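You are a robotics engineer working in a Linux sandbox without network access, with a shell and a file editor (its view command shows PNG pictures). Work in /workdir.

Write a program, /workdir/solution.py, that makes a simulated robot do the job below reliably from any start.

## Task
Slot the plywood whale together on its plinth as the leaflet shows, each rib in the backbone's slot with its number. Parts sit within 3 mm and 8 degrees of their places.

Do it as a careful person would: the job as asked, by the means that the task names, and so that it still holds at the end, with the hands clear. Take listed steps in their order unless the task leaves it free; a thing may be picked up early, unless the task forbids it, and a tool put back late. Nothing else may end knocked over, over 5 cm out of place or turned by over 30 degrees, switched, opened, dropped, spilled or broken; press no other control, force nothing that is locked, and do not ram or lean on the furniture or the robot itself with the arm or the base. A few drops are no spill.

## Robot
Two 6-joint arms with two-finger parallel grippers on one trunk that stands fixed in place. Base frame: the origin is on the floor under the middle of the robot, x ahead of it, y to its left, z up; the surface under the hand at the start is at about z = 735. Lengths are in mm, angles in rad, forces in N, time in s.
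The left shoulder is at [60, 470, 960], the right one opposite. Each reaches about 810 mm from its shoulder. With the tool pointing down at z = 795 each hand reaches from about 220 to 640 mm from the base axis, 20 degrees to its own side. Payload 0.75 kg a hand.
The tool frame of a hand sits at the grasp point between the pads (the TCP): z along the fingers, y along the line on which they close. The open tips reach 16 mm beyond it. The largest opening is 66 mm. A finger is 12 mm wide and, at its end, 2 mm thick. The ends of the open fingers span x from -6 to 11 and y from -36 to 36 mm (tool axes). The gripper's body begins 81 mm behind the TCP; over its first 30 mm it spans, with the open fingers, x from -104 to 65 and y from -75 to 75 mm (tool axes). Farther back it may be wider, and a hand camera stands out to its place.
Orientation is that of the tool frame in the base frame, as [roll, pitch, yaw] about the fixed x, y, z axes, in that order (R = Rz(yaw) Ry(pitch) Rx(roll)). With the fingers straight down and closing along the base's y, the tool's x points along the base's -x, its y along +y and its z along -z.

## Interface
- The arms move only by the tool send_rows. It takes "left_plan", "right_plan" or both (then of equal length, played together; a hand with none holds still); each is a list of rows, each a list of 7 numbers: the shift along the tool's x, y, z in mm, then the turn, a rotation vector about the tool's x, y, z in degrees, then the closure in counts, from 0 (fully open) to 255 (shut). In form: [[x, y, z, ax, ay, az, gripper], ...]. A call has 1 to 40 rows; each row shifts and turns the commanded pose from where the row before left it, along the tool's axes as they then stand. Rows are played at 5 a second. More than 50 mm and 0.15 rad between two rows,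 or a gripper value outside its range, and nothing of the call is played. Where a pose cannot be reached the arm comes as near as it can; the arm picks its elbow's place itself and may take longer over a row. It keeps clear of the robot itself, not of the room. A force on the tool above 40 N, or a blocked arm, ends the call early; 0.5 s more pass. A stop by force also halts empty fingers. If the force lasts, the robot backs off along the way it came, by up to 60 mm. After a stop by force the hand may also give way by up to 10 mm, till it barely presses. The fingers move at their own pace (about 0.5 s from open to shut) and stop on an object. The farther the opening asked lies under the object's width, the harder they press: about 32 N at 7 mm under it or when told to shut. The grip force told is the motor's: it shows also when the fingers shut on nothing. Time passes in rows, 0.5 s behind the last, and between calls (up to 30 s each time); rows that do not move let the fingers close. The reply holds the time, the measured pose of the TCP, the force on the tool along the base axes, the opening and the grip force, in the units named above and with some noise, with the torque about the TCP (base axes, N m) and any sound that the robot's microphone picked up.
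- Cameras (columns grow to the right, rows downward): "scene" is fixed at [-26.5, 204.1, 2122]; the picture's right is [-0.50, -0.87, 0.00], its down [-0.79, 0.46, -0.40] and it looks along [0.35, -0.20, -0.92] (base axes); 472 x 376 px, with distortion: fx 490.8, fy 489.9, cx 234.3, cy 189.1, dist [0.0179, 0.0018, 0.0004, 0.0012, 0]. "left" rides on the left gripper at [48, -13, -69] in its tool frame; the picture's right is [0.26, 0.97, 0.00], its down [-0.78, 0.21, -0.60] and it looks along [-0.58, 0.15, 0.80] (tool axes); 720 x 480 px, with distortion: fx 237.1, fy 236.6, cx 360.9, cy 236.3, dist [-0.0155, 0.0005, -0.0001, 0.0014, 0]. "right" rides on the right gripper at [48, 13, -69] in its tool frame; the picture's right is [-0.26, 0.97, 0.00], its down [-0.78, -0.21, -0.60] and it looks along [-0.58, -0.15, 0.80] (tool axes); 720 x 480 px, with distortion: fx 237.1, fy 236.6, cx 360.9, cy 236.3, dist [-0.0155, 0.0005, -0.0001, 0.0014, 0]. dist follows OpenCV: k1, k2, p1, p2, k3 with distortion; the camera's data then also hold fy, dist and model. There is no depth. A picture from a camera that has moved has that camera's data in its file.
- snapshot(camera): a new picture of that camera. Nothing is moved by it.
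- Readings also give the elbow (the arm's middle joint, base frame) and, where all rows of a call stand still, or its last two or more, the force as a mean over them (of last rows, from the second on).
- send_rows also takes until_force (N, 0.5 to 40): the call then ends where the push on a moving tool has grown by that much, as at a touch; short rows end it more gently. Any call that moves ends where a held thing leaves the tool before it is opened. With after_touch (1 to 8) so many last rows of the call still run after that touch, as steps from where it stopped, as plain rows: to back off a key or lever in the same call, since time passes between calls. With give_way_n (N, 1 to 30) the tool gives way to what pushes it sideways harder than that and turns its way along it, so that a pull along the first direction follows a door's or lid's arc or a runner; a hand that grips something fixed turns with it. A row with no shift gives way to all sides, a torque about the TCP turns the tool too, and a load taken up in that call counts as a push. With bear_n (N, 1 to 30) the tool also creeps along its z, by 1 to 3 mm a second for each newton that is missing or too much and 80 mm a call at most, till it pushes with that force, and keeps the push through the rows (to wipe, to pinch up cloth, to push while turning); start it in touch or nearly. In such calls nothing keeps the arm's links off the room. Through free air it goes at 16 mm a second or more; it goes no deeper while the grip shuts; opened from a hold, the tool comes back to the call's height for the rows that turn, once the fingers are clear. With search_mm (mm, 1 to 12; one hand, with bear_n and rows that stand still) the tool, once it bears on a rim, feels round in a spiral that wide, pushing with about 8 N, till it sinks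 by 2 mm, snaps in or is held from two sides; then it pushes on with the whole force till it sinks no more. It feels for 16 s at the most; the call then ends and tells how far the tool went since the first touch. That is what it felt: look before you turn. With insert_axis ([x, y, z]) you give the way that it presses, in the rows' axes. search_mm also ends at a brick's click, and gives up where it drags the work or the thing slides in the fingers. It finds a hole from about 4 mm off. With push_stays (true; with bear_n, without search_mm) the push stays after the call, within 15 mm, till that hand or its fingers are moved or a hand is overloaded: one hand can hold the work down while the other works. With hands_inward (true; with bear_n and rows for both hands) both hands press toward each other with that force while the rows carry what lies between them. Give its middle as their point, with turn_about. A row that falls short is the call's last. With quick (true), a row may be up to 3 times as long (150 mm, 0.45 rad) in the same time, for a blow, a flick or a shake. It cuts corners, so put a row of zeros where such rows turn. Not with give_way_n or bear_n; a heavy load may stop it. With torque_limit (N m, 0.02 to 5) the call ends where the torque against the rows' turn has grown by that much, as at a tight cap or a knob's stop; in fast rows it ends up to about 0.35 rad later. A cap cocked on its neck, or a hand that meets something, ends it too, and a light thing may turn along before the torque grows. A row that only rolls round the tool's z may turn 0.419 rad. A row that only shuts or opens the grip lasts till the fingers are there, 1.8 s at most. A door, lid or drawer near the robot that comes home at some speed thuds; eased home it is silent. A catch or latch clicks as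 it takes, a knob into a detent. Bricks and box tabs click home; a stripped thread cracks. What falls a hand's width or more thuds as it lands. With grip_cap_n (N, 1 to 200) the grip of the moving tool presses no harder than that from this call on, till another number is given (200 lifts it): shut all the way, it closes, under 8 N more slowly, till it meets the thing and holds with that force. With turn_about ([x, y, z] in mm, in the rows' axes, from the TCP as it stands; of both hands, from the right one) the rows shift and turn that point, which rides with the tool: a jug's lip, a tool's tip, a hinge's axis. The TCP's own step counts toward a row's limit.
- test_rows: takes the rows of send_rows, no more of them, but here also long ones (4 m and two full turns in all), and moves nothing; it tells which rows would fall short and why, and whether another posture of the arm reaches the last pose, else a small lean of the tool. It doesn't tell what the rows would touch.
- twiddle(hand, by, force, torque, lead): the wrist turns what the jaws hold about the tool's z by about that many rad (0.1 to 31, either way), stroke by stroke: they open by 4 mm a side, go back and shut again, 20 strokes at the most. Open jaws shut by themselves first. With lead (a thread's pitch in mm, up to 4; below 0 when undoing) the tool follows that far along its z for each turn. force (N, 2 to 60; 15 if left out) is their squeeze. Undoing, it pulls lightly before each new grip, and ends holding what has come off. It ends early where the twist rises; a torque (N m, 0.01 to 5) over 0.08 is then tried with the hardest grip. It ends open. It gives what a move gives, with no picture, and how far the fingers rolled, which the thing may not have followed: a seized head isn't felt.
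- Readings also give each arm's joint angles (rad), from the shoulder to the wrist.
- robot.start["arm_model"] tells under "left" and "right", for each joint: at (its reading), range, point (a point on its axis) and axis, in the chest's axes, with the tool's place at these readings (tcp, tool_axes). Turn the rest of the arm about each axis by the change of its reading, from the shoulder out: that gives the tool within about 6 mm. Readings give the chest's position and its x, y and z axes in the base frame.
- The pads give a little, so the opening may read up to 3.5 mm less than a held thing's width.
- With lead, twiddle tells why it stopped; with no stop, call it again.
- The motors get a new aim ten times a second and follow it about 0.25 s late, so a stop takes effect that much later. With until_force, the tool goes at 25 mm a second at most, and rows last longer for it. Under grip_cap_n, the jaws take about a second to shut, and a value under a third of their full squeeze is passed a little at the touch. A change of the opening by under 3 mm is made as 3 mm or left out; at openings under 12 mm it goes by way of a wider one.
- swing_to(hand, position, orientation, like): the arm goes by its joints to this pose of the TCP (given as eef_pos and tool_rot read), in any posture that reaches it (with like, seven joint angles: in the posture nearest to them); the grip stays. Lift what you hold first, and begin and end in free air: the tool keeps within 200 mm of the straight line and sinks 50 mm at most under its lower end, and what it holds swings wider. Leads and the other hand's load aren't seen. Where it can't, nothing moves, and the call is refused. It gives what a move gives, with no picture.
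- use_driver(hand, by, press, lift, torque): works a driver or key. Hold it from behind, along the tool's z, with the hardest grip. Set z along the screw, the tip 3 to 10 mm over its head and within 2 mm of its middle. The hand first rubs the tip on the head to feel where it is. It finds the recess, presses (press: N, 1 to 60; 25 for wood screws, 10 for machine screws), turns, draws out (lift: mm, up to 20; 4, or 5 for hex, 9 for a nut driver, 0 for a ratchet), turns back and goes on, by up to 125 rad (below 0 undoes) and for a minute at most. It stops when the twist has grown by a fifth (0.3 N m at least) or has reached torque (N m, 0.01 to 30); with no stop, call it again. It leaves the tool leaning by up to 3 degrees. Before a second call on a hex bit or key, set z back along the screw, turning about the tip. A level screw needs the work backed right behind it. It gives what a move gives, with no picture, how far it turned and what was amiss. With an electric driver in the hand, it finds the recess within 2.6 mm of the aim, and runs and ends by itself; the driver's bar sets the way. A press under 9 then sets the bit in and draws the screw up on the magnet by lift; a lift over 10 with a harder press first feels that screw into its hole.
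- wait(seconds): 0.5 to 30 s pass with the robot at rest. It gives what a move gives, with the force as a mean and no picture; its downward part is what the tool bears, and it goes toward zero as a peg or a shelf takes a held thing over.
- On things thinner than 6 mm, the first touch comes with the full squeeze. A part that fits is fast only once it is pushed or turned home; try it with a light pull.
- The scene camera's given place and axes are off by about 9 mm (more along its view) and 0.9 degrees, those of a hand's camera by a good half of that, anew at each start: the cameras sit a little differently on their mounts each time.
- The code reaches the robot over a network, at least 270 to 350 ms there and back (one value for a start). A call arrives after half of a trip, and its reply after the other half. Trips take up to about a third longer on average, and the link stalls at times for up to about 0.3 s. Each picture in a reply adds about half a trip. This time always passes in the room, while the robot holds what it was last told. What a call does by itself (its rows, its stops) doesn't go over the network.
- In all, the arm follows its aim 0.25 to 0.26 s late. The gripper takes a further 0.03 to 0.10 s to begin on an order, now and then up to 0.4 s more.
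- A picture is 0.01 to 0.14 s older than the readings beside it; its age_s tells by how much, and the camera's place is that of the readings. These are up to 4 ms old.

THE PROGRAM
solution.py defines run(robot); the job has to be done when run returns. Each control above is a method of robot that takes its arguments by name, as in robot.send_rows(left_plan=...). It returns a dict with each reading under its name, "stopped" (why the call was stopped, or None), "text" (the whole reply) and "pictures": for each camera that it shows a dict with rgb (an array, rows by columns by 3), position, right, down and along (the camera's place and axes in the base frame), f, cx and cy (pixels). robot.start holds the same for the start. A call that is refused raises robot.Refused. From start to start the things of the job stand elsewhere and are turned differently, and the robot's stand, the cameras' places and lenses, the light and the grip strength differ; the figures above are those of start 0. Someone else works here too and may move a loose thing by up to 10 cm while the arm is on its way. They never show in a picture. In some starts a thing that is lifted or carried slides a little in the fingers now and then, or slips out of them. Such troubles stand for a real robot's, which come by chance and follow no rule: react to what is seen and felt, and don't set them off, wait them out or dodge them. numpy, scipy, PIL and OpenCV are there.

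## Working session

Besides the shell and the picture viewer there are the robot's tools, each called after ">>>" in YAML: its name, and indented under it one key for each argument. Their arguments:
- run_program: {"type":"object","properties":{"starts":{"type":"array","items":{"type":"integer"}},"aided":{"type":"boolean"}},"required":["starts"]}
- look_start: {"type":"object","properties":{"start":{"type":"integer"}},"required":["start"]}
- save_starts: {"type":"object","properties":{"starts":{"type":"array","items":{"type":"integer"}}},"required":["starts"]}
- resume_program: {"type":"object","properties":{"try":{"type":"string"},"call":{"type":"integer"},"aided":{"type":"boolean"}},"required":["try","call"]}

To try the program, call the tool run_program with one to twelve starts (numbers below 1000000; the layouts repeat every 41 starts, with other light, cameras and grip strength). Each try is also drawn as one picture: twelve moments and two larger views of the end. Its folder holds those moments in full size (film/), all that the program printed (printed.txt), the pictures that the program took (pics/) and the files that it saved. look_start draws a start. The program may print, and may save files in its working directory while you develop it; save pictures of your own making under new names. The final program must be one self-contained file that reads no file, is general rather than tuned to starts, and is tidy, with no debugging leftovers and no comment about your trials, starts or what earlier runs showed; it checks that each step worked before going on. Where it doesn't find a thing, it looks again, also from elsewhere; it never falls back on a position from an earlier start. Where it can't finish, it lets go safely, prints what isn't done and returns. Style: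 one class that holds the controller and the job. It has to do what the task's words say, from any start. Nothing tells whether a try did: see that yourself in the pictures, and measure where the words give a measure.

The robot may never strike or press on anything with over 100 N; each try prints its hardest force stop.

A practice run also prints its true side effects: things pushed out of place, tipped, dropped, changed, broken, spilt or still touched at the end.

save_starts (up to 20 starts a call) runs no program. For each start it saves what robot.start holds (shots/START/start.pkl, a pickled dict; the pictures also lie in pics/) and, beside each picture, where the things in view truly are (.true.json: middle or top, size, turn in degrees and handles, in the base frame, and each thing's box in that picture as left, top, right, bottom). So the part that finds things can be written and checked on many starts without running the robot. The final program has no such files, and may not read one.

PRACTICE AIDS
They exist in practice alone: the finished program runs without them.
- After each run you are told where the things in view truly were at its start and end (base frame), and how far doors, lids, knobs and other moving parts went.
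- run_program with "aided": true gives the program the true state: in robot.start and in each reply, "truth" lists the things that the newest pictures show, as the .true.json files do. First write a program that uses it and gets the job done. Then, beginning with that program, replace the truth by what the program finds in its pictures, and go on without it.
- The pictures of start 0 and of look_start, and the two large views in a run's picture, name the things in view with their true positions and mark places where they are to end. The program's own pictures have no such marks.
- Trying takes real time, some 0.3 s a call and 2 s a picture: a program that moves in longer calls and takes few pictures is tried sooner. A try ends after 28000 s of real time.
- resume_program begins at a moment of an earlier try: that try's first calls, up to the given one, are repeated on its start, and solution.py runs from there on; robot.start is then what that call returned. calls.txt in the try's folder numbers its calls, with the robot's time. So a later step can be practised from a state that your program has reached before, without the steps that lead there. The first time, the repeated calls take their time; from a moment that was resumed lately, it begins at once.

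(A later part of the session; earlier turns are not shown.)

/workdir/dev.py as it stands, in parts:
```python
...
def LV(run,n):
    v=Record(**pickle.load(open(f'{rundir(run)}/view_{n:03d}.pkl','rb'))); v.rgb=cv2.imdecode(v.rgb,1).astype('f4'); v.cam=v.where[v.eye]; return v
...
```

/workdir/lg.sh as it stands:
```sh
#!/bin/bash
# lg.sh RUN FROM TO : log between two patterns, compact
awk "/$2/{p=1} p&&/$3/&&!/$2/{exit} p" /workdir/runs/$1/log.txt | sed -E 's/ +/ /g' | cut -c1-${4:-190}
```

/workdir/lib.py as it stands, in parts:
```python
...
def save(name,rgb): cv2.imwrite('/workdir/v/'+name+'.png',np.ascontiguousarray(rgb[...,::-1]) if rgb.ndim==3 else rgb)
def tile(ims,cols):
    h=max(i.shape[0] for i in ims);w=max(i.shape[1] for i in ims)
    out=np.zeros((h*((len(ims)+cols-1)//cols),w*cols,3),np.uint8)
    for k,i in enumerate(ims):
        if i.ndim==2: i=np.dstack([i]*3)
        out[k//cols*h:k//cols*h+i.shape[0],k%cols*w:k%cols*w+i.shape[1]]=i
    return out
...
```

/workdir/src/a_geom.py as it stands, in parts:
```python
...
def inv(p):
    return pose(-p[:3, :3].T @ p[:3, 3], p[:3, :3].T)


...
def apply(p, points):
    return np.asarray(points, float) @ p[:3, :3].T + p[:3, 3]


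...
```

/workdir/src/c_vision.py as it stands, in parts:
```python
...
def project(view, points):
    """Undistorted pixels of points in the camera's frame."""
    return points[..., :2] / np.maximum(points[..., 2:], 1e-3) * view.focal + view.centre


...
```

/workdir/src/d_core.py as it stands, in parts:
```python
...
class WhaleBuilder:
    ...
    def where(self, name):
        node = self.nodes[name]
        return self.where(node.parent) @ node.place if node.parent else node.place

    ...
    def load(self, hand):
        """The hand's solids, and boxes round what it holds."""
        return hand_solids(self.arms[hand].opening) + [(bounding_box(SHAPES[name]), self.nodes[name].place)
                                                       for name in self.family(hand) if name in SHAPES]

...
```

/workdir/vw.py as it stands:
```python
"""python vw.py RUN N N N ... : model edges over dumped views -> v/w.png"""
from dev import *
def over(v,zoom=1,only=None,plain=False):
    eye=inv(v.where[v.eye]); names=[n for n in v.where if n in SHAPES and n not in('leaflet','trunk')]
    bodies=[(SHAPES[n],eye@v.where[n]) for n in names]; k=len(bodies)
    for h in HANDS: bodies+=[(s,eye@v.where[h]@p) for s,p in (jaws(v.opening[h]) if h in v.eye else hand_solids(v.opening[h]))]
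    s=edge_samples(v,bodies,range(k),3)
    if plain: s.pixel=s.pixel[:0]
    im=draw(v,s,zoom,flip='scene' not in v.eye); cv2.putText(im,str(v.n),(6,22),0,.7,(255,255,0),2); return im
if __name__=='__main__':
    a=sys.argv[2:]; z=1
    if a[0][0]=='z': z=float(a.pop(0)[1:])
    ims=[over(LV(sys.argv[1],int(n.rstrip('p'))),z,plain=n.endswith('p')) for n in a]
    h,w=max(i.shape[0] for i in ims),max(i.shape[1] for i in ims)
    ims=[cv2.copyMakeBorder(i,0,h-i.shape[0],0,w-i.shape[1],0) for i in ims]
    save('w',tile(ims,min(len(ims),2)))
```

```bash
cd /workdir && export OMP_NUM_THREADS=1 && ./lg.sh 025_start2 "NOT SEATED" "xxxxx" 200 | grep -v "^ > " | grep -v "^[lr] t" | cut -c1-200 | sed -n 1,50p; python vw.py 025_start2 334 335 335p 341p
```

```text
!! NOT SEATED blue wave
===== blue wave [('left', array([-48.42, 0. , 27.31, 178.46, 0. , 23.49]), 6.0)]
 reg 42 left camera bluewave:50/67 leftrack:142/144 rib1:24/30 spout:79/80 rib2:7/22 rib6:118/123 rib3:87/91 rib5:14/26 moved [-0.11 -0.52 0.4 -0.15 -0.37 -0.15]
 reg 43 left camera bluewave:67/77 leftrack:69/70 rib1:0/1 spout:112/117 rib6:129/133 moved [ 0.39 0.04 -0.24 0.18 -0.11 0.08]
 reg 44 left camera bluewave:73/82 leftrack:55/57 spout:131/135 rib6:89/91 moved [ 0.09 0.17 -0.04 0.06 -0.06 0.05]
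 reg 45 left camera bluewave:82/92 leftrack:59/60 spout:139/140 rib6:83/84 moved [ 0.13 -0.16 -0. 0.07 -0.02 -0.05]
 grip miss [ 0.07 -0.05 0.26 -1.2 0.35 0.09]
 reg 46 left camera leftrack:128/131 rib1:33/34 spout:94/94 rib2:12/19 rib6:133/135 rib3:64/68 rib5:6/8 bluewave:46/99 moved [-0.35 0.86 -0.33 -0.01 0.09 0.02]
 reg 46 left camera leftrack:128/131 rib1:33/34 spout:94/94 rib2:12/19 rib6:133/135 rib3:64/68 rib5:6/8 bluewave:45/97 moved [-0.35 0.86 -0.33 -0.01 0.09 0.02]
 reg 46 left camera leftrack:128/131 rib1:33/34 spout:94/94 rib2:12/19 rib6:134/136 rib3:64/68 rib5:6/8 bluewave:47/99 moved [-0.35 0.86 -0.33 -0.01 0.09 0.02]
 in hand [ 0.4 0.04 -0.39 -0.05 -0.05 0.24]
 reg 47 left camera plinth:174/174 bluewave:53/97 moved [-0.45 0.32 1.15 -0.01 -0.03 -0.05]
 reg 47 left camera plinth:174/174 bluewave:52/106 moved [-0.45 0.32 1.15 -0.01 -0.03 -0.05]
 reg 47 left camera plinth:174/174 bluewave:52/107 moved [-0.45 0.32 1.15 -0.01 -0.03 -0.05]
 in hand [ 0.54 0.01 -0.34 -0.17 -0.05 0.18]
 reg 48 left camera plinth:175/175 bluewave:50/103 moved [-0.07 0.21 0.1 0.1 0.02 0.06]
 reg 48 left camera plinth:175/175 bluewave:50/103 moved [-0.07 0.21 0.1 0.1 0.02 0.06]
 reg 48 left camera plinth:175/175 bluewave:50/102 moved [-0.07 0.21 0.1 0.1 0.02 0.06]
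 in hand [ 0.53 0.01 -0.35 -0.1 -0.06 0.22]
 reg 49 left camera plinth:161/169 bluewave:68/103 moved [ 0.09 0.19 -0.08 0. 0.01 0.06]
 in hand [ 0.5 0.06 -0.37 -0.15 -0.01 0.19]
 at 16 [-1.35 -0.16 -1.49 -1.39 0.83 -0.06] seat off [0. 0. 0.]
 reg 50 left camera plinth:144/151 bluewave:50/50 moved [ 0.28 -0.22 0.09 -0.06 0.01 -0.08]
 in hand [ 0.49 0.06 -0.41 -0.14 -0.26 0.19]
 at 5 [ 0.16 0.02 0.76 -1.06 1.05 -0.19] seat off [0. 0. 0.]
 reg 51 left camera plinth:134/136 bluewave:50/50 moved [ 0.01 0.07 0.01 0. 0.03 -0.03]
 in hand [ 0.5 0.05 -0.53 -0.12 -0.35 0.19]
 at 1 [-0.17 -0.11 1.09 -0.99 1.21 -0.17] seat off [0. 0. 0.]
 reg 52 left camera bluewave:57/62 plinth:137/137 moved [-0.34 -0.29 -0.53 0.06 -0.49 -0.22]
 placed [ 0.02 -0.02 -0.4 0.14 -0.57 -0.09] backbone [ 6.6 115.83 -50.3 0. 0. 0.69]
===== front leg [('left', array([ -6.73, 0. , 76.71, 178.46, 0. , 23.49]), 6.0)]
 reg 53 left camera frontleg:65/69 leftrack:170/173 rib1:41/44 spout:30/39 rib2:58/71 rib6:31/35 rib3:102/111 rib4:69/90 rib5:29/29 moved [ 1.17 0.36 -0.15 0.34 -0.02 0.01]
 reg 54 left camera frontleg:82/87 leftrack:174/176 rib1:18/19 spout:19/24 rib2:79/98 rib6:26/26 rib3:114/125 rib4:103/134 rib5:14/14 moved [-0.19 -0.29 0.27 -0.02 -0.01 -0.1 ]
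 reg 55 left camera frontleg:100/102 leftrack:167/167 rib1:9/10 spout:20/22 rib2:61/74 rib6:27/27 rib3:114/122 rib4:138/160 rib5:10/10 moved [-0.1 0.06 -0.21 0.04 0.01 -0. ]
 reg 56 left camera frontleg:114/115 leftrack:159/159 rib1:5/7 spout:20/22 rib2:43/54 rib6:27/27 rib3:109/115 rib4:151/177 rib5:6/6 moved [ 0.08 -0.26 -0.18 -0.04 -0.03 -0.04]
 grip miss [-0.04 1.03 -0.37 0.12 -0.25 -0.4 ]
 reg 57 left camera leftrack:176/178 rib1:34/35 spout:36/43 rib2:62/74 rib6:34/37 rib3:104/115 rib4:73/94 rib5:23/24 frontleg:93/93 moved [ 0.12 0.32 -0.12 0.04 0.01 0.04]
 in hand [-0.15 0.05 0.45 0.34 0.36 0.2 ]
 reg 58 left camera plinth:192/193 bluewave:57/70 nameplate:17/22 tealwave:38/63 frontleg:82/85 moved [ 0.97 1.19 0.32 0.08 -0.22 0.05]
 in hand [-0.28 0.08 0.79 0.3 0.45 0.32]
 reg 59 left camera plinth:228/228 bluewave:65/84 nameplate:8/9 tealwave:40/68 frontleg:88/88 moved [-0.07 -0.32 -0.25 -0. 0.01 -0.04]
 in hand [-0.36 0.11 1.02 0.28 0.51 0.39]
 reg 60 left camera plinth:221/222 bluewave:74/96 nameplate:9/11 tealwave:32/65 frontleg:72/73 moved [ 0.12 0.11 0.2 -0.02 -0.08 0.04]
 in hand [-0.43 0.13 1.18 0.26 0.55 0.46]
 at 16 [ 1.05 0.39 -0.12 1.56 1.23 0.37] seat off [0. 0. 0.]
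 reg 61 left camera plinth:227/227 bluewave:78/101 nameplate:7/10 tealwave:33/72 frontleg:72/72 moved [-0.07 0.04 -0.16 -0.01 0.02 0.05]
 in hand [-0.47 0.16 1.27 0.24 0.54 0.5 ]
 at 5 [ 0.89 -0.05 3.81 1.64 1.3 0.24] seat off [0. 0. 0.]
 reg 62 left camera plinth:233/236 bluewave:81/107 nameplate:7/10 tealwave:34/70 frontleg:70/71 moved [ 0.25 -0.16 -0.05 0.01 -0.01 -0.01]
 in hand [-0.49 0.19 1.37 0.12 0.55 0.57]
```

View /workdir/v/w.png

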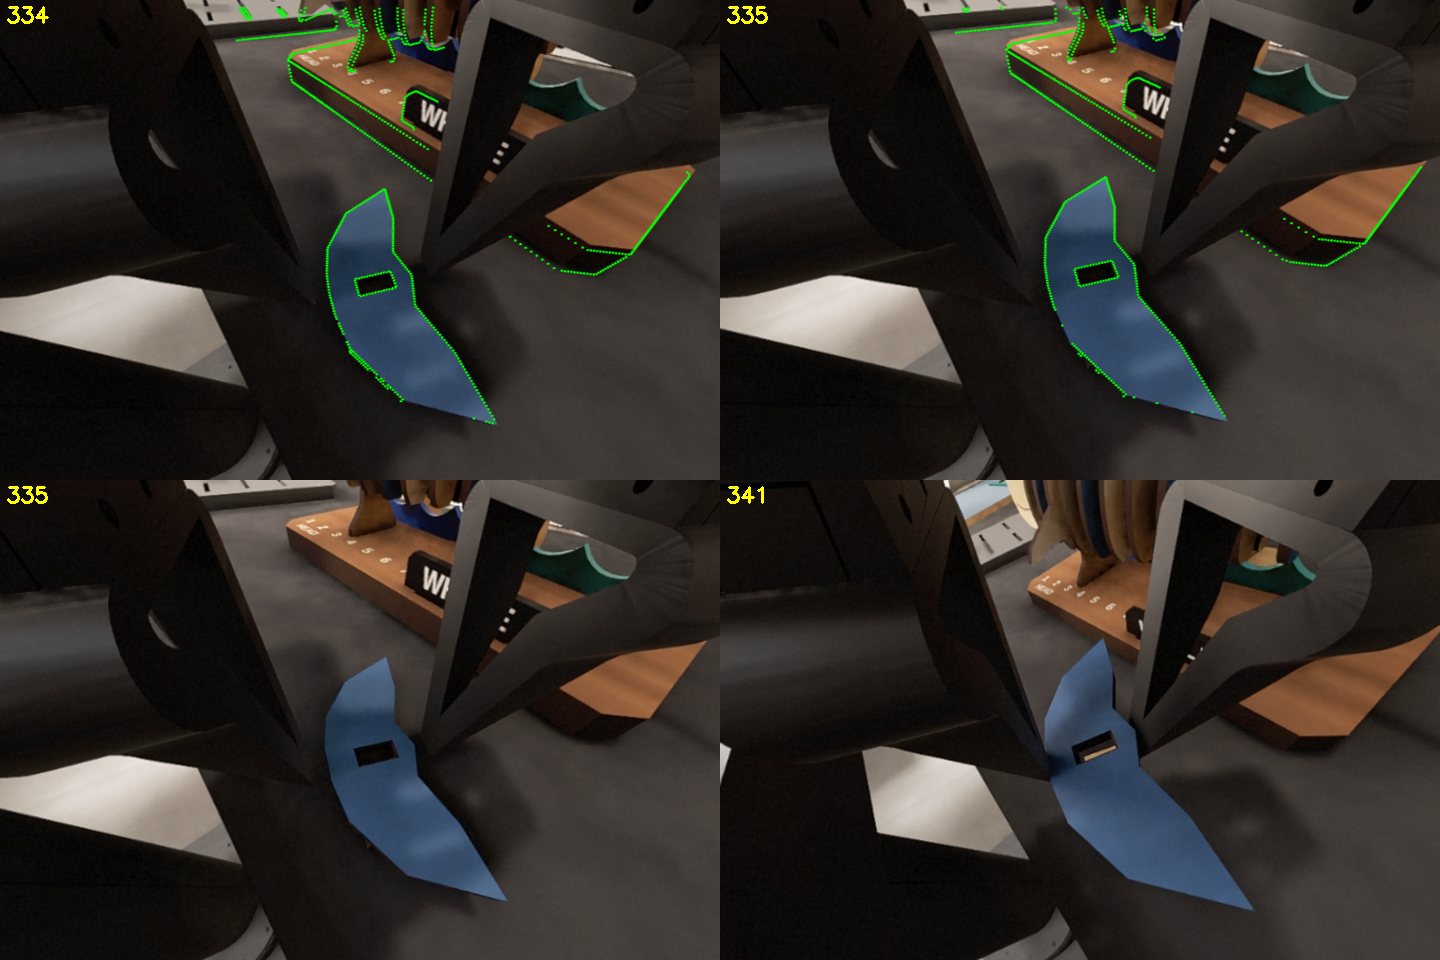

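```bash
cd /workdir && python - <<'E'
import json,glob
for f in sorted(glob.glob('shots/2/pics/*.true.json'))[:3]:
    d=json.load(open(f))
    for t in (d if isinstance(d,list) else d.get('things',d)):
        s=json.dumps(t)
        if 'fluke' in s or 'block' in s or 'backbone' in s or 'rest' in s: print(f[-22:],s[:400])
E
./lg.sh 025_start2 "===== fluke" "xxxxx" 200 | awk '/===== fluke/{n++} n>=1' | grep -v "^ > " | grep -E "^ at|placed|in hand|=====|grip miss|!!|reg 34[0-9]" | cut -c1-200 | sed -n 1,60p
```

```text
===== fluke [('right', array([ 0. , -2.5, -1.6, -90. , -0. , -0. ]), np.float64(35.4))]
!! TROUBLE in grip Trouble the fingers do not get to the fluke
!! NOT SEATED fluke
===== fluke [('right', array([ 0. , -4.33, -0.6 , -103. , -0. , -0. ]), np.float64(35.84240661946052))]
 reg 340 right camera fluke:198/198 moved [-0.07 0.1 -0.22 0.11 0.01 -0.01]
 grip miss [-0.02 -1.35 0.44 -2.06 -0.38 0.32]
 reg 341 right camera fluke:198/207 moved [ 0. 0. -0. -0. -0. 0.]
 in hand [ 0.1 0.55 -1.79 7.06 0.15 -0.16]
 reg 342 left camera rib4:81/89 backbone:214/228 rib1:83/109 rib2:60/65 rib6:56/65 rib3:98/127 rib5:70/80 rib10:23/29 rib12:13/13 rib11:14/16 rib9:33/37 rib7:48/53 rib8:34/39 plinth:75/77 bluewave:19/
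 reg 343 left camera rib4:98/110 backbone:171/201 rib1:124/156 rib2:81/91 rib6:72/81 rib3:121/163 rib5:83/94 rib10:21/27 rib12:7/7 rib11:16/19 rib9:36/37 rib7:51/54 rib8:39/39 plinth:78/81 bluewave:13
 reg 344 right camera backbone:26/46 rib2:5/5 rib6:39/48 rib3:19/29 rib4:13/33 rib5:33/49 rib10:14/41 rib12:24/40 rib11:31/47 rib9:37/45 rib7:22/55 rib8:34/51 plinth:87/87 bluewave:2/2 frontleg:3/4 na
 reg 344 right camera backbone:28/47 rib2:5/5 rib6:36/43 rib3:18/28 rib4:14/30 rib5:33/46 rib10:16/43 rib12:27/43 rib11:27/47 rib9:35/44 rib7:22/52 rib8:34/51 plinth:86/86 bluewave:2/2 frontleg:2/3 na
 reg 344 right camera backbone:26/46 rib2:5/5 rib6:37/46 rib3:11/21 rib4:14/30 rib5:33/45 rib10:14/43 rib12:27/46 rib11:27/47 rib9:36/45 rib7:21/50 rib8:36/53 plinth:86/86 bluewave:3/3 frontleg:2/3 na
 in hand [ 0.11 0.54 -1.74 7.4 0.1 -0.17]
 reg 345 right camera backbone:38/61 rib6:39/43 rib3:6/10 rib4:4/6 rib5:21/26 rib10:24/42 rib12:49/65 rib11:38/54 rib9:47/60 rib7:27/64 rib8:47/65 plinth:58/59 frontleg:1/4 nameplate:38/54 tealwave:20
 in hand [ 0.12 0.55 -1.73 7.55 0.09 -0.17]
 reg 346 right camera backbone:51/76 rib6:16/17 rib3:5/8 rib5:4/4 rib10:21/52 rib12:50/69 rib11:42/62 rib9:55/66 rib7:26/68 rib8:42/69 plinth:55/59 frontleg:0/4 nameplate:42/45 tealwave:16/19 hindleg:
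 in hand [ 0.11 0.56 -1.74 7.67 0.11 -0.15]
 at 18 [ 0.88 1.16 -0.45 1.58 0.04 -0.18] seat off [-0.21 0.05 0.95]
 reg 347 right camera backbone:54/86 rib6:4/5 rib3:3/9 rib5:1/1 rib10:21/59 rib12:51/73 rib11:41/63 rib9:57/67 rib7:23/68 rib8:45/70 plinth:49/55 frontleg:3/6 nameplate:32/37 tealwave:9/10 hindleg:10/
 in hand [ 0.13 0.55 -1.7 7.74 0.1 -0.17]
 at 7 [-0.05 -0.76 -0.5 1.72 -0.58 -0.42] seat off [-0.33 0.07 1. ]
 reg 348 right camera backbone:57/99 rib6:4/5 rib3:5/7 rib5:1/1 rib10:21/59 rib12:54/73 rib11:42/61 rib9:57/69 rib7:18/49 rib8:45/71 plinth:49/50 frontleg:0/1 nameplate:27/28 tealwave:10/12 hindleg:11
 reg 348 right camera backbone:68/104 rib6:4/5 rib3:5/8 rib5:1/1 rib10:21/57 rib12:56/75 rib11:45/62 rib9:58/69 rib7:21/54 rib8:42/69 plinth:49/50 frontleg:0/1 nameplate:27/29 tealwave:10/12 hindleg:1
 reg 348 right camera backbone:59/100 rib6:4/5 rib3:4/7 rib5:1/1 rib10:21/57 rib12:52/72 rib11:41/62 rib9:56/66 rib7:18/49 rib8:45/69 plinth:49/50 frontleg:0/1 nameplate:27/29 tealwave:10/12 hindleg:1
 in hand [ 0.14 0.55 -1.69 7.78 0.06 -0.19]
 at 1 [ 0.03 -6.31 -0.53 1.68 -0.07 0.49] seat off [ 0.15 -0.18 -0.55]
 reg 349 right camera backbone:59/89 rib6:5/5 rib3:4/7 rib10:15/55 rib12:53/74 rib11:36/57 rib9:52/72 rib7:19/46 rib8:47/76 plinth:49/52 frontleg:0/1 nameplate:28/30 tealwave:12/12 hindleg:12/21 fluke
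 in hand [ 0.14 0.56 -1.67 7.86 0.08 -0.19]
 at 1 [-0.01 -5.6 -0.86 1.84 -0.02 0.7 ] seat off [ 0.24 -0.47 -1.07]
 in hand [ 0.14 0.56 -1.69 7.9 0.03 -0.19]
 in hand [ 0.13 0.56 -1.7 7.94 0.03 -0.18]
 in hand [ 0.12 0.57 -1.71 7.99 0.05 -0.17]
 at 18 [-0.43 -0.4 -0.83 1.06 0. -0.4 ] seat off [0.72 0.46 1.17]
 in hand [ 0.11 0.59 -1.74 8.03 0.09 -0.14]
 at 7 [-0.32 -0.91 -0.36 0.94 0. 0.29] seat off [1. 0.46 1.3 ]
 in hand [ 0.13 0.58 -1.69 8.06 0.09 -0.17]
 at 1 [-0.22 -6.29 -0.15 1.75 -0.3 0.07] seat off [-0.27 0.21 -1.62]
 in hand [ 0.14 0.58 -1.69 8.1 0.06 -0.17]
 at 1 [-0.22 -6.27 -0.13 2.04 -0.25 0.26] seat off [-0.17 0.04 -2.39]
 in hand [ 0.14 0.58 -1.71 8.14 0.04 -0.16]
 in hand [ 0.14 0.59 -1.72 8.18 0.05 -0.16]
 in hand [ 0.12 0.6 -1.73 8.23 0.08 -0.14]
 at 18 [-0.3 0.82 -0.57 0.72 -0.3 -0.37] seat off [-0.08 0.69 0.89]
 in hand [ 0.11 0.61 -1.75 8.28 0.1 -0.13]
 at 7 [-0.01 -0.92 -0.58 0.48 0.04 -0.01] seat off [-0.11 0.7 1.08]
 in hand [ 0.14 0.6 -1.71 8.31 0.09 -0.14]
 at 1 [ 0.07 -6.58 -0.2 0.8 0.23 0.47] seat off [ 0.41 0.4 -0.13]
 in hand [ 0.16 0.59 -1.66 8.35 0.05 -0.18]
 at 1 [ 0.08 -6.53 -0.11 1.22 0.28 0.59] seat off [ 0.68 0.17 -1.07]
 in hand [ 0.15 0.6 -1.71 8.38 0.04 -0.16]
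 in hand [ 0.15 0.61 -1.71 8.41 0.05 -0.16]
 in hand [ 0.13 0.62 -1.73 8.46 0.08 -0.14]
 at 18 [-0.08 0.31 -0.31 0.6 0.03 -0.15] seat off [0.66 0.7 0.9 ]
 in hand [ 0.12 0.63 -1.75 8.51 0.1 -0.12]
 at 7 [-0.25 -1.24 -0.46 0.63 0.03 -0.09] seat off [0.76 0.59 0.8 ]
 in hand [ 0.1 0.64 -1.78 8.58 0.13 -0.09]
 at 1 [-0.09 -6.93 -0.04 0.38 -0.2 0.24] seat off [0.09 0.2 0.2 ]
 in hand [ 0.11 0.64 -1.74 8.62 0.16 -0.1 ]
 at 1 [-0.25 -6.91 0.04 0.46 0.18 0.32] seat off [ 0.13 0.44 -0.69]
```

```bash
cd /workdir && export OMP_NUM_THREADS=1 && ./lg.sh 018_start0 "===== fluke" "===== spout" 170 | tail -42; grep -n "" runs/025_start2/calls.txt | awk '$2>3140 && $2<3150' | head -3; ./lg.sh 025_start2 "reg 347" "reg 350" 170 | grep -v "^ reg" | head -40
```

```text
r t 2315.7 at [ 436.8 -212.4 891.3] lag [ -2 -6 -10 9 6 1] F [0.1, 0.9, 3.3] op 33.9 
 reg 245 right camera plinth:45/45 backbone:45/112 rib10:11/79 rib12:37/76 rib11:34/87 rib9:26/55 rib8:10/11 nameplate:16/35 tealwave:22/25 hindleg:15/27 fluke:181/228 mo
 reg 245 right camera plinth:40/40 backbone:44/111 rib10:11/78 rib12:39/79 rib11:33/85 rib9:24/52 rib8:10/11 nameplate:20/41 tealwave:21/24 hindleg:14/26 fluke:181/228 mo
 reg 245 right camera plinth:40/40 backbone:43/111 rib10:11/78 rib12:39/79 rib11:33/85 rib9:24/52 rib8:10/11 nameplate:20/41 tealwave:21/24 hindleg:14/26 fluke:181/228 mo
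 in hand [-1.75 -0.13 -1.78 -0.36 -0.5 -0.34]
 hover miss [ 0.39 -0.5 0.01 -0.09 -0.05 -0.04]
 > enter right 1.5 True
r t 2318.5 at [ 437.3 -211.6 889.8] lag [-2 -3 -9 6 3 -2] F [-0.1, 0.1, 2.1] op 33.9 
r t 2320.2 at [ 437.7 -212.2 889.4] lag [-2 -4 -7 4 1 -1] F [0.8, 1.2, 3.8] op 33.9 
r t 2321.6 at [ 436.9 -213.5 882.1] lag [-1 -3 -7 7 1 0] F [-3.0, -1.1, 1.4] op 33.9 
 entered miss [ 0.36 0.96 1.15 0.36 -0.05 -0.52]
 > advance right 3 False
r t 2323.2 at [ 436.7 -212.1 881. ] lag [ 1 25 -13 7 10 4] F [8.6, 5.6, -0.7] op 33.9 
r t 2324.9 at [ 436.1 -212.4 877.8] lag [ 1 -8 -6 3 3 2] F [1.3, 2.1, 3.1] op 33.9 
 reg 246 right camera plinth:40/40 backbone:58/127 rib10:22/86 rib12:32/85 rib11:37/97 rib9:13/28 rib8:4/4 nameplate:20/39 tealwave:13/15 hindleg:19/30 fluke:175/213 move
 reg 246 right camera plinth:43/43 backbone:58/127 rib10:19/82 rib12:31/84 rib11:38/99 rib9:13/28 rib8:4/4 nameplate:18/38 tealwave:13/15 hindleg:19/30 fluke:175/213 move
 reg 246 right camera plinth:43/43 backbone:58/127 rib10:20/80 rib12:32/85 rib11:38/99 rib9:13/28 rib8:4/4 nameplate:18/38 tealwave:13/15 hindleg:19/30 fluke:175/213 move
 in hand [-1.71 -0.11 -1.77 -0.39 -0.4 -0.39]
 inside miss True [ 0.42 -0.4 0.12 -0.05 -0.12 -0.36]
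 > advance right 3.5 False
r t 2327.8 at [ 436.4 -212.7 875.4] lag [ 3 -5 -12 4 10 5] F [0.7, 0.0, 2.9] op 33.9 
r t 2329.4 at [ 436.8 -212.2 871.9] lag [ 1 -6 -10 7 3 -7] F [1.1, 0.2, 2.3] op 33.9 
 reg 247 right camera plinth:31/31 backbone:69/148 rib10:14/81 rib12:36/93 rib11:35/100 rib9:7/14 rib8:1/1 nameplate:22/30 tealwave:14/15 hindleg:21/37 fluke:170/205 move
 reg 247 right camera plinth:31/31 backbone:71/146 rib10:13/80 rib12:35/92 rib11:34/100 rib9:8/19 rib8:1/1 nameplate:21/31 tealwave:15/15 hindleg:23/39 fluke:170/205 move
 reg 247 right camera plinth:31/31 backbone:71/146 rib10:13/80 rib12:35/92 rib11:34/100 rib9:8/19 rib8:1/1 nameplate:21/31 tealwave:15/15 hindleg:23/39 fluke:170/205 move
 in hand [-1.71 -0.11 -1.77 -0.41 -0.4 -0.41]
 seated [ 0.41 -0.89 0.21 0.03 0.45 0.53]
 > let_go right fluke
r t 2332.2 at [ 435.7 -212.3 871.4] lag [-1 11 -1 5 4 1] F [-0.3, 0.1, -1.8] op 33.9 
r t 2333.9 at [ 436.1 -212.7 871.6] lag [-1 10 -1 9 4 -1] F [1.5, 2.2, -1.6] op 43.8 
 > back_off right 26 45
 > advance right 5 False
r t 2335.5 at [ 436.1 -212.9 876.7] lag [ 0 24 5 7 1 -1] F [-0.5, 0.3, -5.0] op 43.8 
r t 2336.9 at [ 435.6 -213.1 881.2] lag [ 2 23 6 4 2 -1] F [-0.1, 0.3, -4.2] op 43.8 
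r t 2338.4 at [ 435.7 -212.9 886.5] lag [ 2 20 8 2 -1 0] F [-1.1, -0.7, -4.5] op 43.8 
r t 2340.0 at [ 435.7 -212.8 889.1] lag [ 1 20 5 6 2 -4] F [0.3, -0.3, -3.6] op 43.8 
r t 2341.5 at [ 435.8 -212.7 894.4] lag [-2 23 5 8 3 -5] F [-0.4, 0.3, -5.0] op 43.8 
r t 2342.9 at [ 436.1 -212.9 898.4] lag [-2 24 4 8 2 -6] F [0.7, -0.1, -4.1] op 43.8 
r t 2344.9 at [ 435.8 -213. 943.1] lag [ 2 23 7 7 -1 -5] F [0.1, 1.2, -4.1] op 43.8 
 reg 248 right camera plinth:82/82 backbone:57/115 fluke:94/94 rib6:3/3 rib10:4/54 rib12:26/46 rib11:32/68 rib9:18/68 rib7:9/22 rib8:19/70 nameplate:18/43 tealwave:42/46 
 placed [ 0.29 -0.01 0.23 0.01 0.31 0.06] backbone [ 0.05 -0.27 -0.14 0.15 -0.15 -0.42]
 > install spout
1966:1966 3141.2 s send_rows
1967:1967 3142.7 s send_rows
1968:1968 3143.1 s snapshot
 in hand [ 0.13 0.55 -1.7 7.74 0.1 -0.17]
 at 7 [-0.05 -0.76 -0.5 1.72 -0.58 -0.42] seat off [-0.33 0.07 1. ]
 > advance right 3.5
r t 3100.7 at [ 453.1 -233.5 880. ] lag [ 0 17 -13 6 8 -8] sag [ 0 9 -2 4 3 -3] F [8.3, 2.8, 1.2] op 33.3 
r t 3102.2 at [ 452.6 -233.8 879.5] lag [ 1 -12 -4 3 2 -5] sag [ 0 9 -2 4 3 -3] F [-1.1, -0.9, 5.3] op 33.3 
r t 3103.7 at [ 452.7 -233.7 878.8] lag [ -1 -10 -6 7 3 -9] sag [ 0 9 -2 4 3 -3] F [-2.2, -1.2, 5.7] op 33.3 
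 in hand [ 0.14 0.55 -1.69 7.78 0.06 -0.19]
 at 1 [ 0.03 -6.31 -0.53 1.68 -0.07 0.49] seat off [ 0.15 -0.18 -0.55]
 > advance right 3.5
r t 3106.5 at [ 452.8 -233.7 878.4] lag [ -1 -10 -6 7 5 -11] sag [ 0 9 -2 4 3 -3] F [-0.9, -0.8, 5.7] op 33.3 
r t 3107.9 at [ 452.9 -233.7 877.8] lag [ 0 -8 -7 6 6 -12] sag [ 0 9 -2 4 3 -3] F [-2.2, -1.8, 5.9] op 33.3 
r t 3109.4 at [ 453. -233.8 877.5] lag [ 0 -9 -6 7 4 -12] sag [ 0 9 -2 4 3 -3] F [-2.2, -1.1, 5.7] op 33.3 
 in hand [ 0.14 0.56 -1.67 7.86 0.08 -0.19]
 at 1 [-0.01 -5.6 -0.86 1.84 -0.02 0.7 ] seat off [ 0.24 -0.47 -1.07]
 > back_off right 15.39128279303145 20
r t 3111.6 at [ 452.7 -233.9 877.7] lag [ 2 9 -3 0 6 -4] sag [ 0 9 -2 4 3 -3] F [-3.3, -1.9, 0.2] op 33.3 
 > advance right 5
r t 3113.1 at [ 453.4 -234.2 881.8] lag [ 0 21 -4 5 2 -3] sag [ 0 9 -2 4 3 -3] F [6.0, 2.5, -3.0] op 33.3 
r t 3114.6 at [ 453.6 -233.7 885.8] lag [ 1 21 -7 4 1 -1] sag [ 0 9 -2 4 3 -3] F [7.3, 3.0, -2.8] op 33.3 
r t 3116.1 at [ 452.2 -233.7 888.6] lag [-1 24 -8 4 6 -2] sag [ 0 9 -2 4 3 -3] F [6.0, 2.5, -3.4] op 33.3 
r t 3117.5 at [ 452.9 -233.8 893. ] lag [-1 22 -4 3 2 -5] sag [ 0 9 -2 4 3 -3] F [5.5, 2.5, -3.3] op 33.3 
r t 3119.2 at [ 452. -233.9 912.8] lag [-1 19 12 -1 -6 1] sag [ 0 8 0 3 1 -3] F [-0.5, -0.1, -4.6] op 33.3 
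```

```bash
cd /workdir && export OMP_NUM_THREADS=1 && python - <<'E'
from vw import *
ims=[]
for n,p in ((348,0),(348,1),(346,0),(346,1)):
    v=LV('025_start2',n)
    im=over(v,3,plain=p)
    ims.append(im[300:1100,700:1600])
save('w',tile(ims,2))
E
```

```text
(no output)
```

View /workdir/v/w.png

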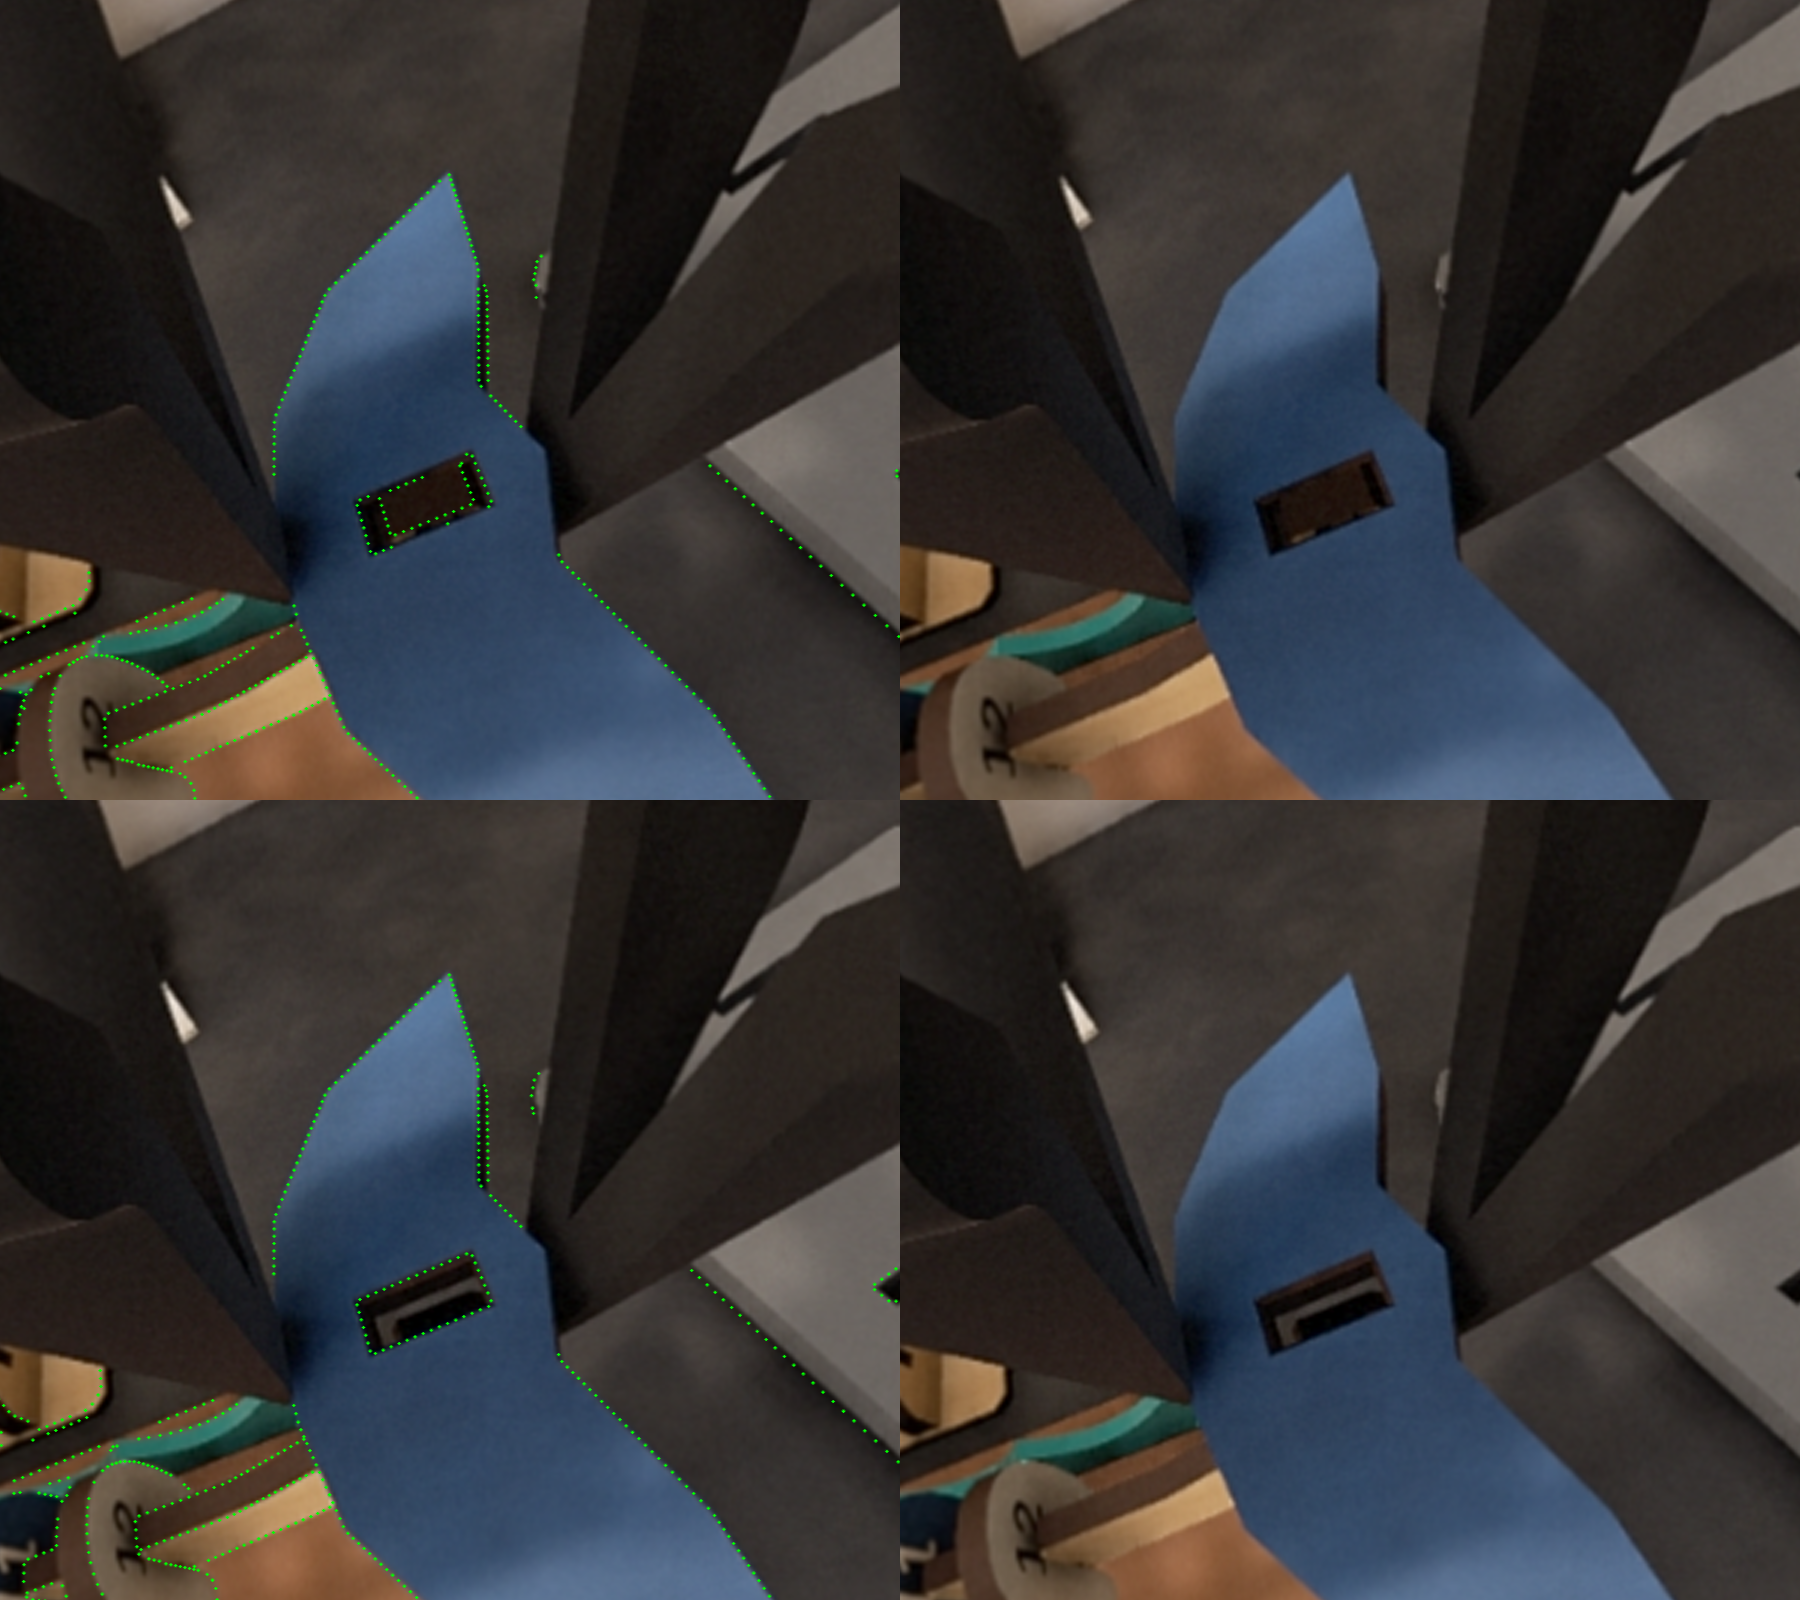

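```bash
cd /workdir && export OMP_NUM_THREADS=1 && ls shots/2 shots/2/pics; python - <<'E'
import json,glob
f=sorted(glob.glob('shots/2/**/*scene*.true.json',recursive=True))[0]
d=json.load(open(f))
print(type(d), list(d)[:5] if isinstance(d,dict) else '')
for t in (d if isinstance(d,list) else d.get('things',[])):
    print(json.dumps(t)[:200])
E
```

```text
shots/2:
pics
start.pkl

shots/2/pics:
000_left.json
000_left.png
000_left.true.json
000_right.json
000_right.png
000_right.true.json
000_scene.json
000_scene.png
000_scene.true.json
<class 'dict'> ['time_s', 'things']
{"name": "slotted plinth", "centre": [452.0, -46.0, 745.0], "size": [330.0, 126.0, 20.0], "yaw": -92.0, "tilt": 0, "foot_top_z": [735.0, 755.0], "box": [154, 150, 263, 229]}
{"name": "plywood leg", "centre": [558.0, 333.0, 782.0], "size": [56.0, 6.0, 86.0], "yaw": -105.0, "tilt": 0, "foot_top_z": [739.0, 825.0], "box": [72, 212, 93, 225]}
{"name": "plywood leg", "centre": [584.0, -384.0, 782.0], "size": [56.0, 6.0, 86.0], "yaw": -77.0, "tilt": 0, "foot_top_z": [739.0, 825.0], "box": [269, 91, 282, 112]}
{"name": "blue wave", "centre": [297.0, 404.0, 757.0], "size": [140.0, 6.0, 36.0], "yaw": -105.0, "tilt": 0, "foot_top_z": [739.0, 775.0], "box": [76, 300, 126, 317]}
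{"name": "teal wave", "centre": [374.0, -431.0, 757.0], "size": [140.0, 6.0, 36.0], "yaw": -77.0, "tilt": 0, "foot_top_z": [739.0, 775.0], "box": [309, 132, 339, 162]}
{"name": "black name plate", "centre": [321.0, -443.0, 756.0], "size": [96.0, 6.0, 34.0], "yaw": -77.0, "tilt": 0, "foot_top_z": [739.0, 773.0], "box": [326, 146, 348, 168]}
{"name": "beige rib", "centre": [337.0, 345.0, 772.0], "size": [52.0, 6.0, 67.0], "yaw": -105.0, "tilt": 0, "foot_top_z": [739.0, 806.0], "box": [103, 279, 122, 289]}
{"name": "blue rib", "centre": [389.0, 331.0, 776.0], "size": [58.0, 6.0, 74.0], "yaw": -105.0, "tilt": 0, "foot_top_z": [739.0, 813.0], "box": [97, 261, 119, 271]}
{"name": "white flipper rib", "centre": [454.0, 361.0, 779.0], "size": [138.0, 6.0, 80.0], "yaw": -105.0, "tilt": 0, "foot_top_z": [739.0, 819.0], "box": [68, 247, 114, 263]}
{"name": "beige rib", "centre": [494.0, 302.0, 780.0], "size": [64.0, 6.0, 83.0], "yaw": -105.0, "tilt": 0, "foot_top_z": [739.0, 822.0], "box": [88, 225, 112, 237]}
{"name": "blue rib", "centre": [518.0, 391.0, 779.0], "size": [62.0, 6.0, 81.0], "yaw": -105.0, "tilt": 0, "foot_top_z": [739.0, 820.0], "box": [57, 234, 82, 246]}
{"name": "white rib", "centre": [414.0, 420.0, 778.0], "size": [59.0, 6.0, 77.0], "yaw": -105.0, "tilt": 0, "foot_top_z": [739.0, 816.0], "box": [65, 270, 88, 281]}
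{"name": "beige rib", "centre": [542.0, -441.0, 775.0], "size": [55.0, 6.0, 73.0], "yaw": -77.0, "tilt": 0, "foot_top_z": [739.0, 812.0], "box": [291, 95, 304, 113]}
{"name": "blue rib", "centre": [522.0, -351.0, 772.0], "size": [50.0, 6.0, 67.0], "yaw": -77.0, "tilt": 0, "foot_top_z": [739.0, 806.0], "box": [272, 113, 284, 130]}
{"name": "white rib", "centre": [469.0, -363.0, 769.0], "size": [45.0, 6.0, 60.0], "yaw": -77.0, "tilt": 0, "foot_top_z": [739.0, 799.0], "box": [284, 125, 296, 139]}
{"name": "beige rib", "centre": [436.0, -464.0, 766.0], "size": [40.0, 6.0, 54.0], "yaw": -77.0, "tilt": 0, "foot_top_z": [739.0, 793.0], "box": [317, 122, 325, 132]}
```

```bash
cd /workdir && export OMP_NUM_THREADS=1 && python - <<'E'
from vw import *
import glob
# views in which the block is in sight after the fluke is gone
for run in ('025_start2','018_start0'):
    for f in sorted(glob.glob(f'runs/{run}/view_*.pkl')):
        n=int(f[-7:-4]); 
        if n<(341 if '025' in run else 243): continue
        v=LV(run,n); p=apply(inv(v.where[v.eye]),v.where['block'][:3,3]); px=project(v,p)
        if p[2]>0 and (px>0).all() and (px<v.size).all() and np.linalg.norm((v.where['fluke']-v.where['block'])[:3,3])>40: print(run,n,v.eye,p.round(),px.round())
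E
```

```text
025_start2 341 right camera [-24. -51. 152.] [324. 157.]
025_start2 368 scene camera [  90.   75. 1565.] [263. 213.]
018_start0 249 left camera [-201.  308.  515.] [268. 378.]
018_start0 250 left camera [-207.  350.  466.] [256. 414.]
018_start0 251 left camera [-208.  358.  455.] [253. 422.]
018_start0 252 left camera [-206.  365.  446.] [251. 430.]
018_start0 253 left camera [-207.  323.  500.] [263. 389.]
```

```bash
cd /workdir && export OMP_NUM_THREADS=1 && python - <<'E'
from vw import *
ims=[]
for run,n,c in (('018_start0',250,(256,414)),('018_start0',252,(251,430)),('025_start2',368,(263,213))):
    v=LV(run,n); im=v.rgb.astype('u1'); x,y=c
    ims.append(cv2.resize(im[y-25:y+25,x-30:x+30],None,fx=10,fy=10,interpolation=cv2.INTER_CUBIC))
save('w',tile(ims,3))
E
python - <<'E'
import json,glob
for s in (0,2,8):
  d=json.load(open(f'/workdir/shots/{s}/pics/000_scene.true.json'))
  for t in d['things'][16:]: print(s,json.dumps(t)[:200])
E
```

```text
(no output)
```

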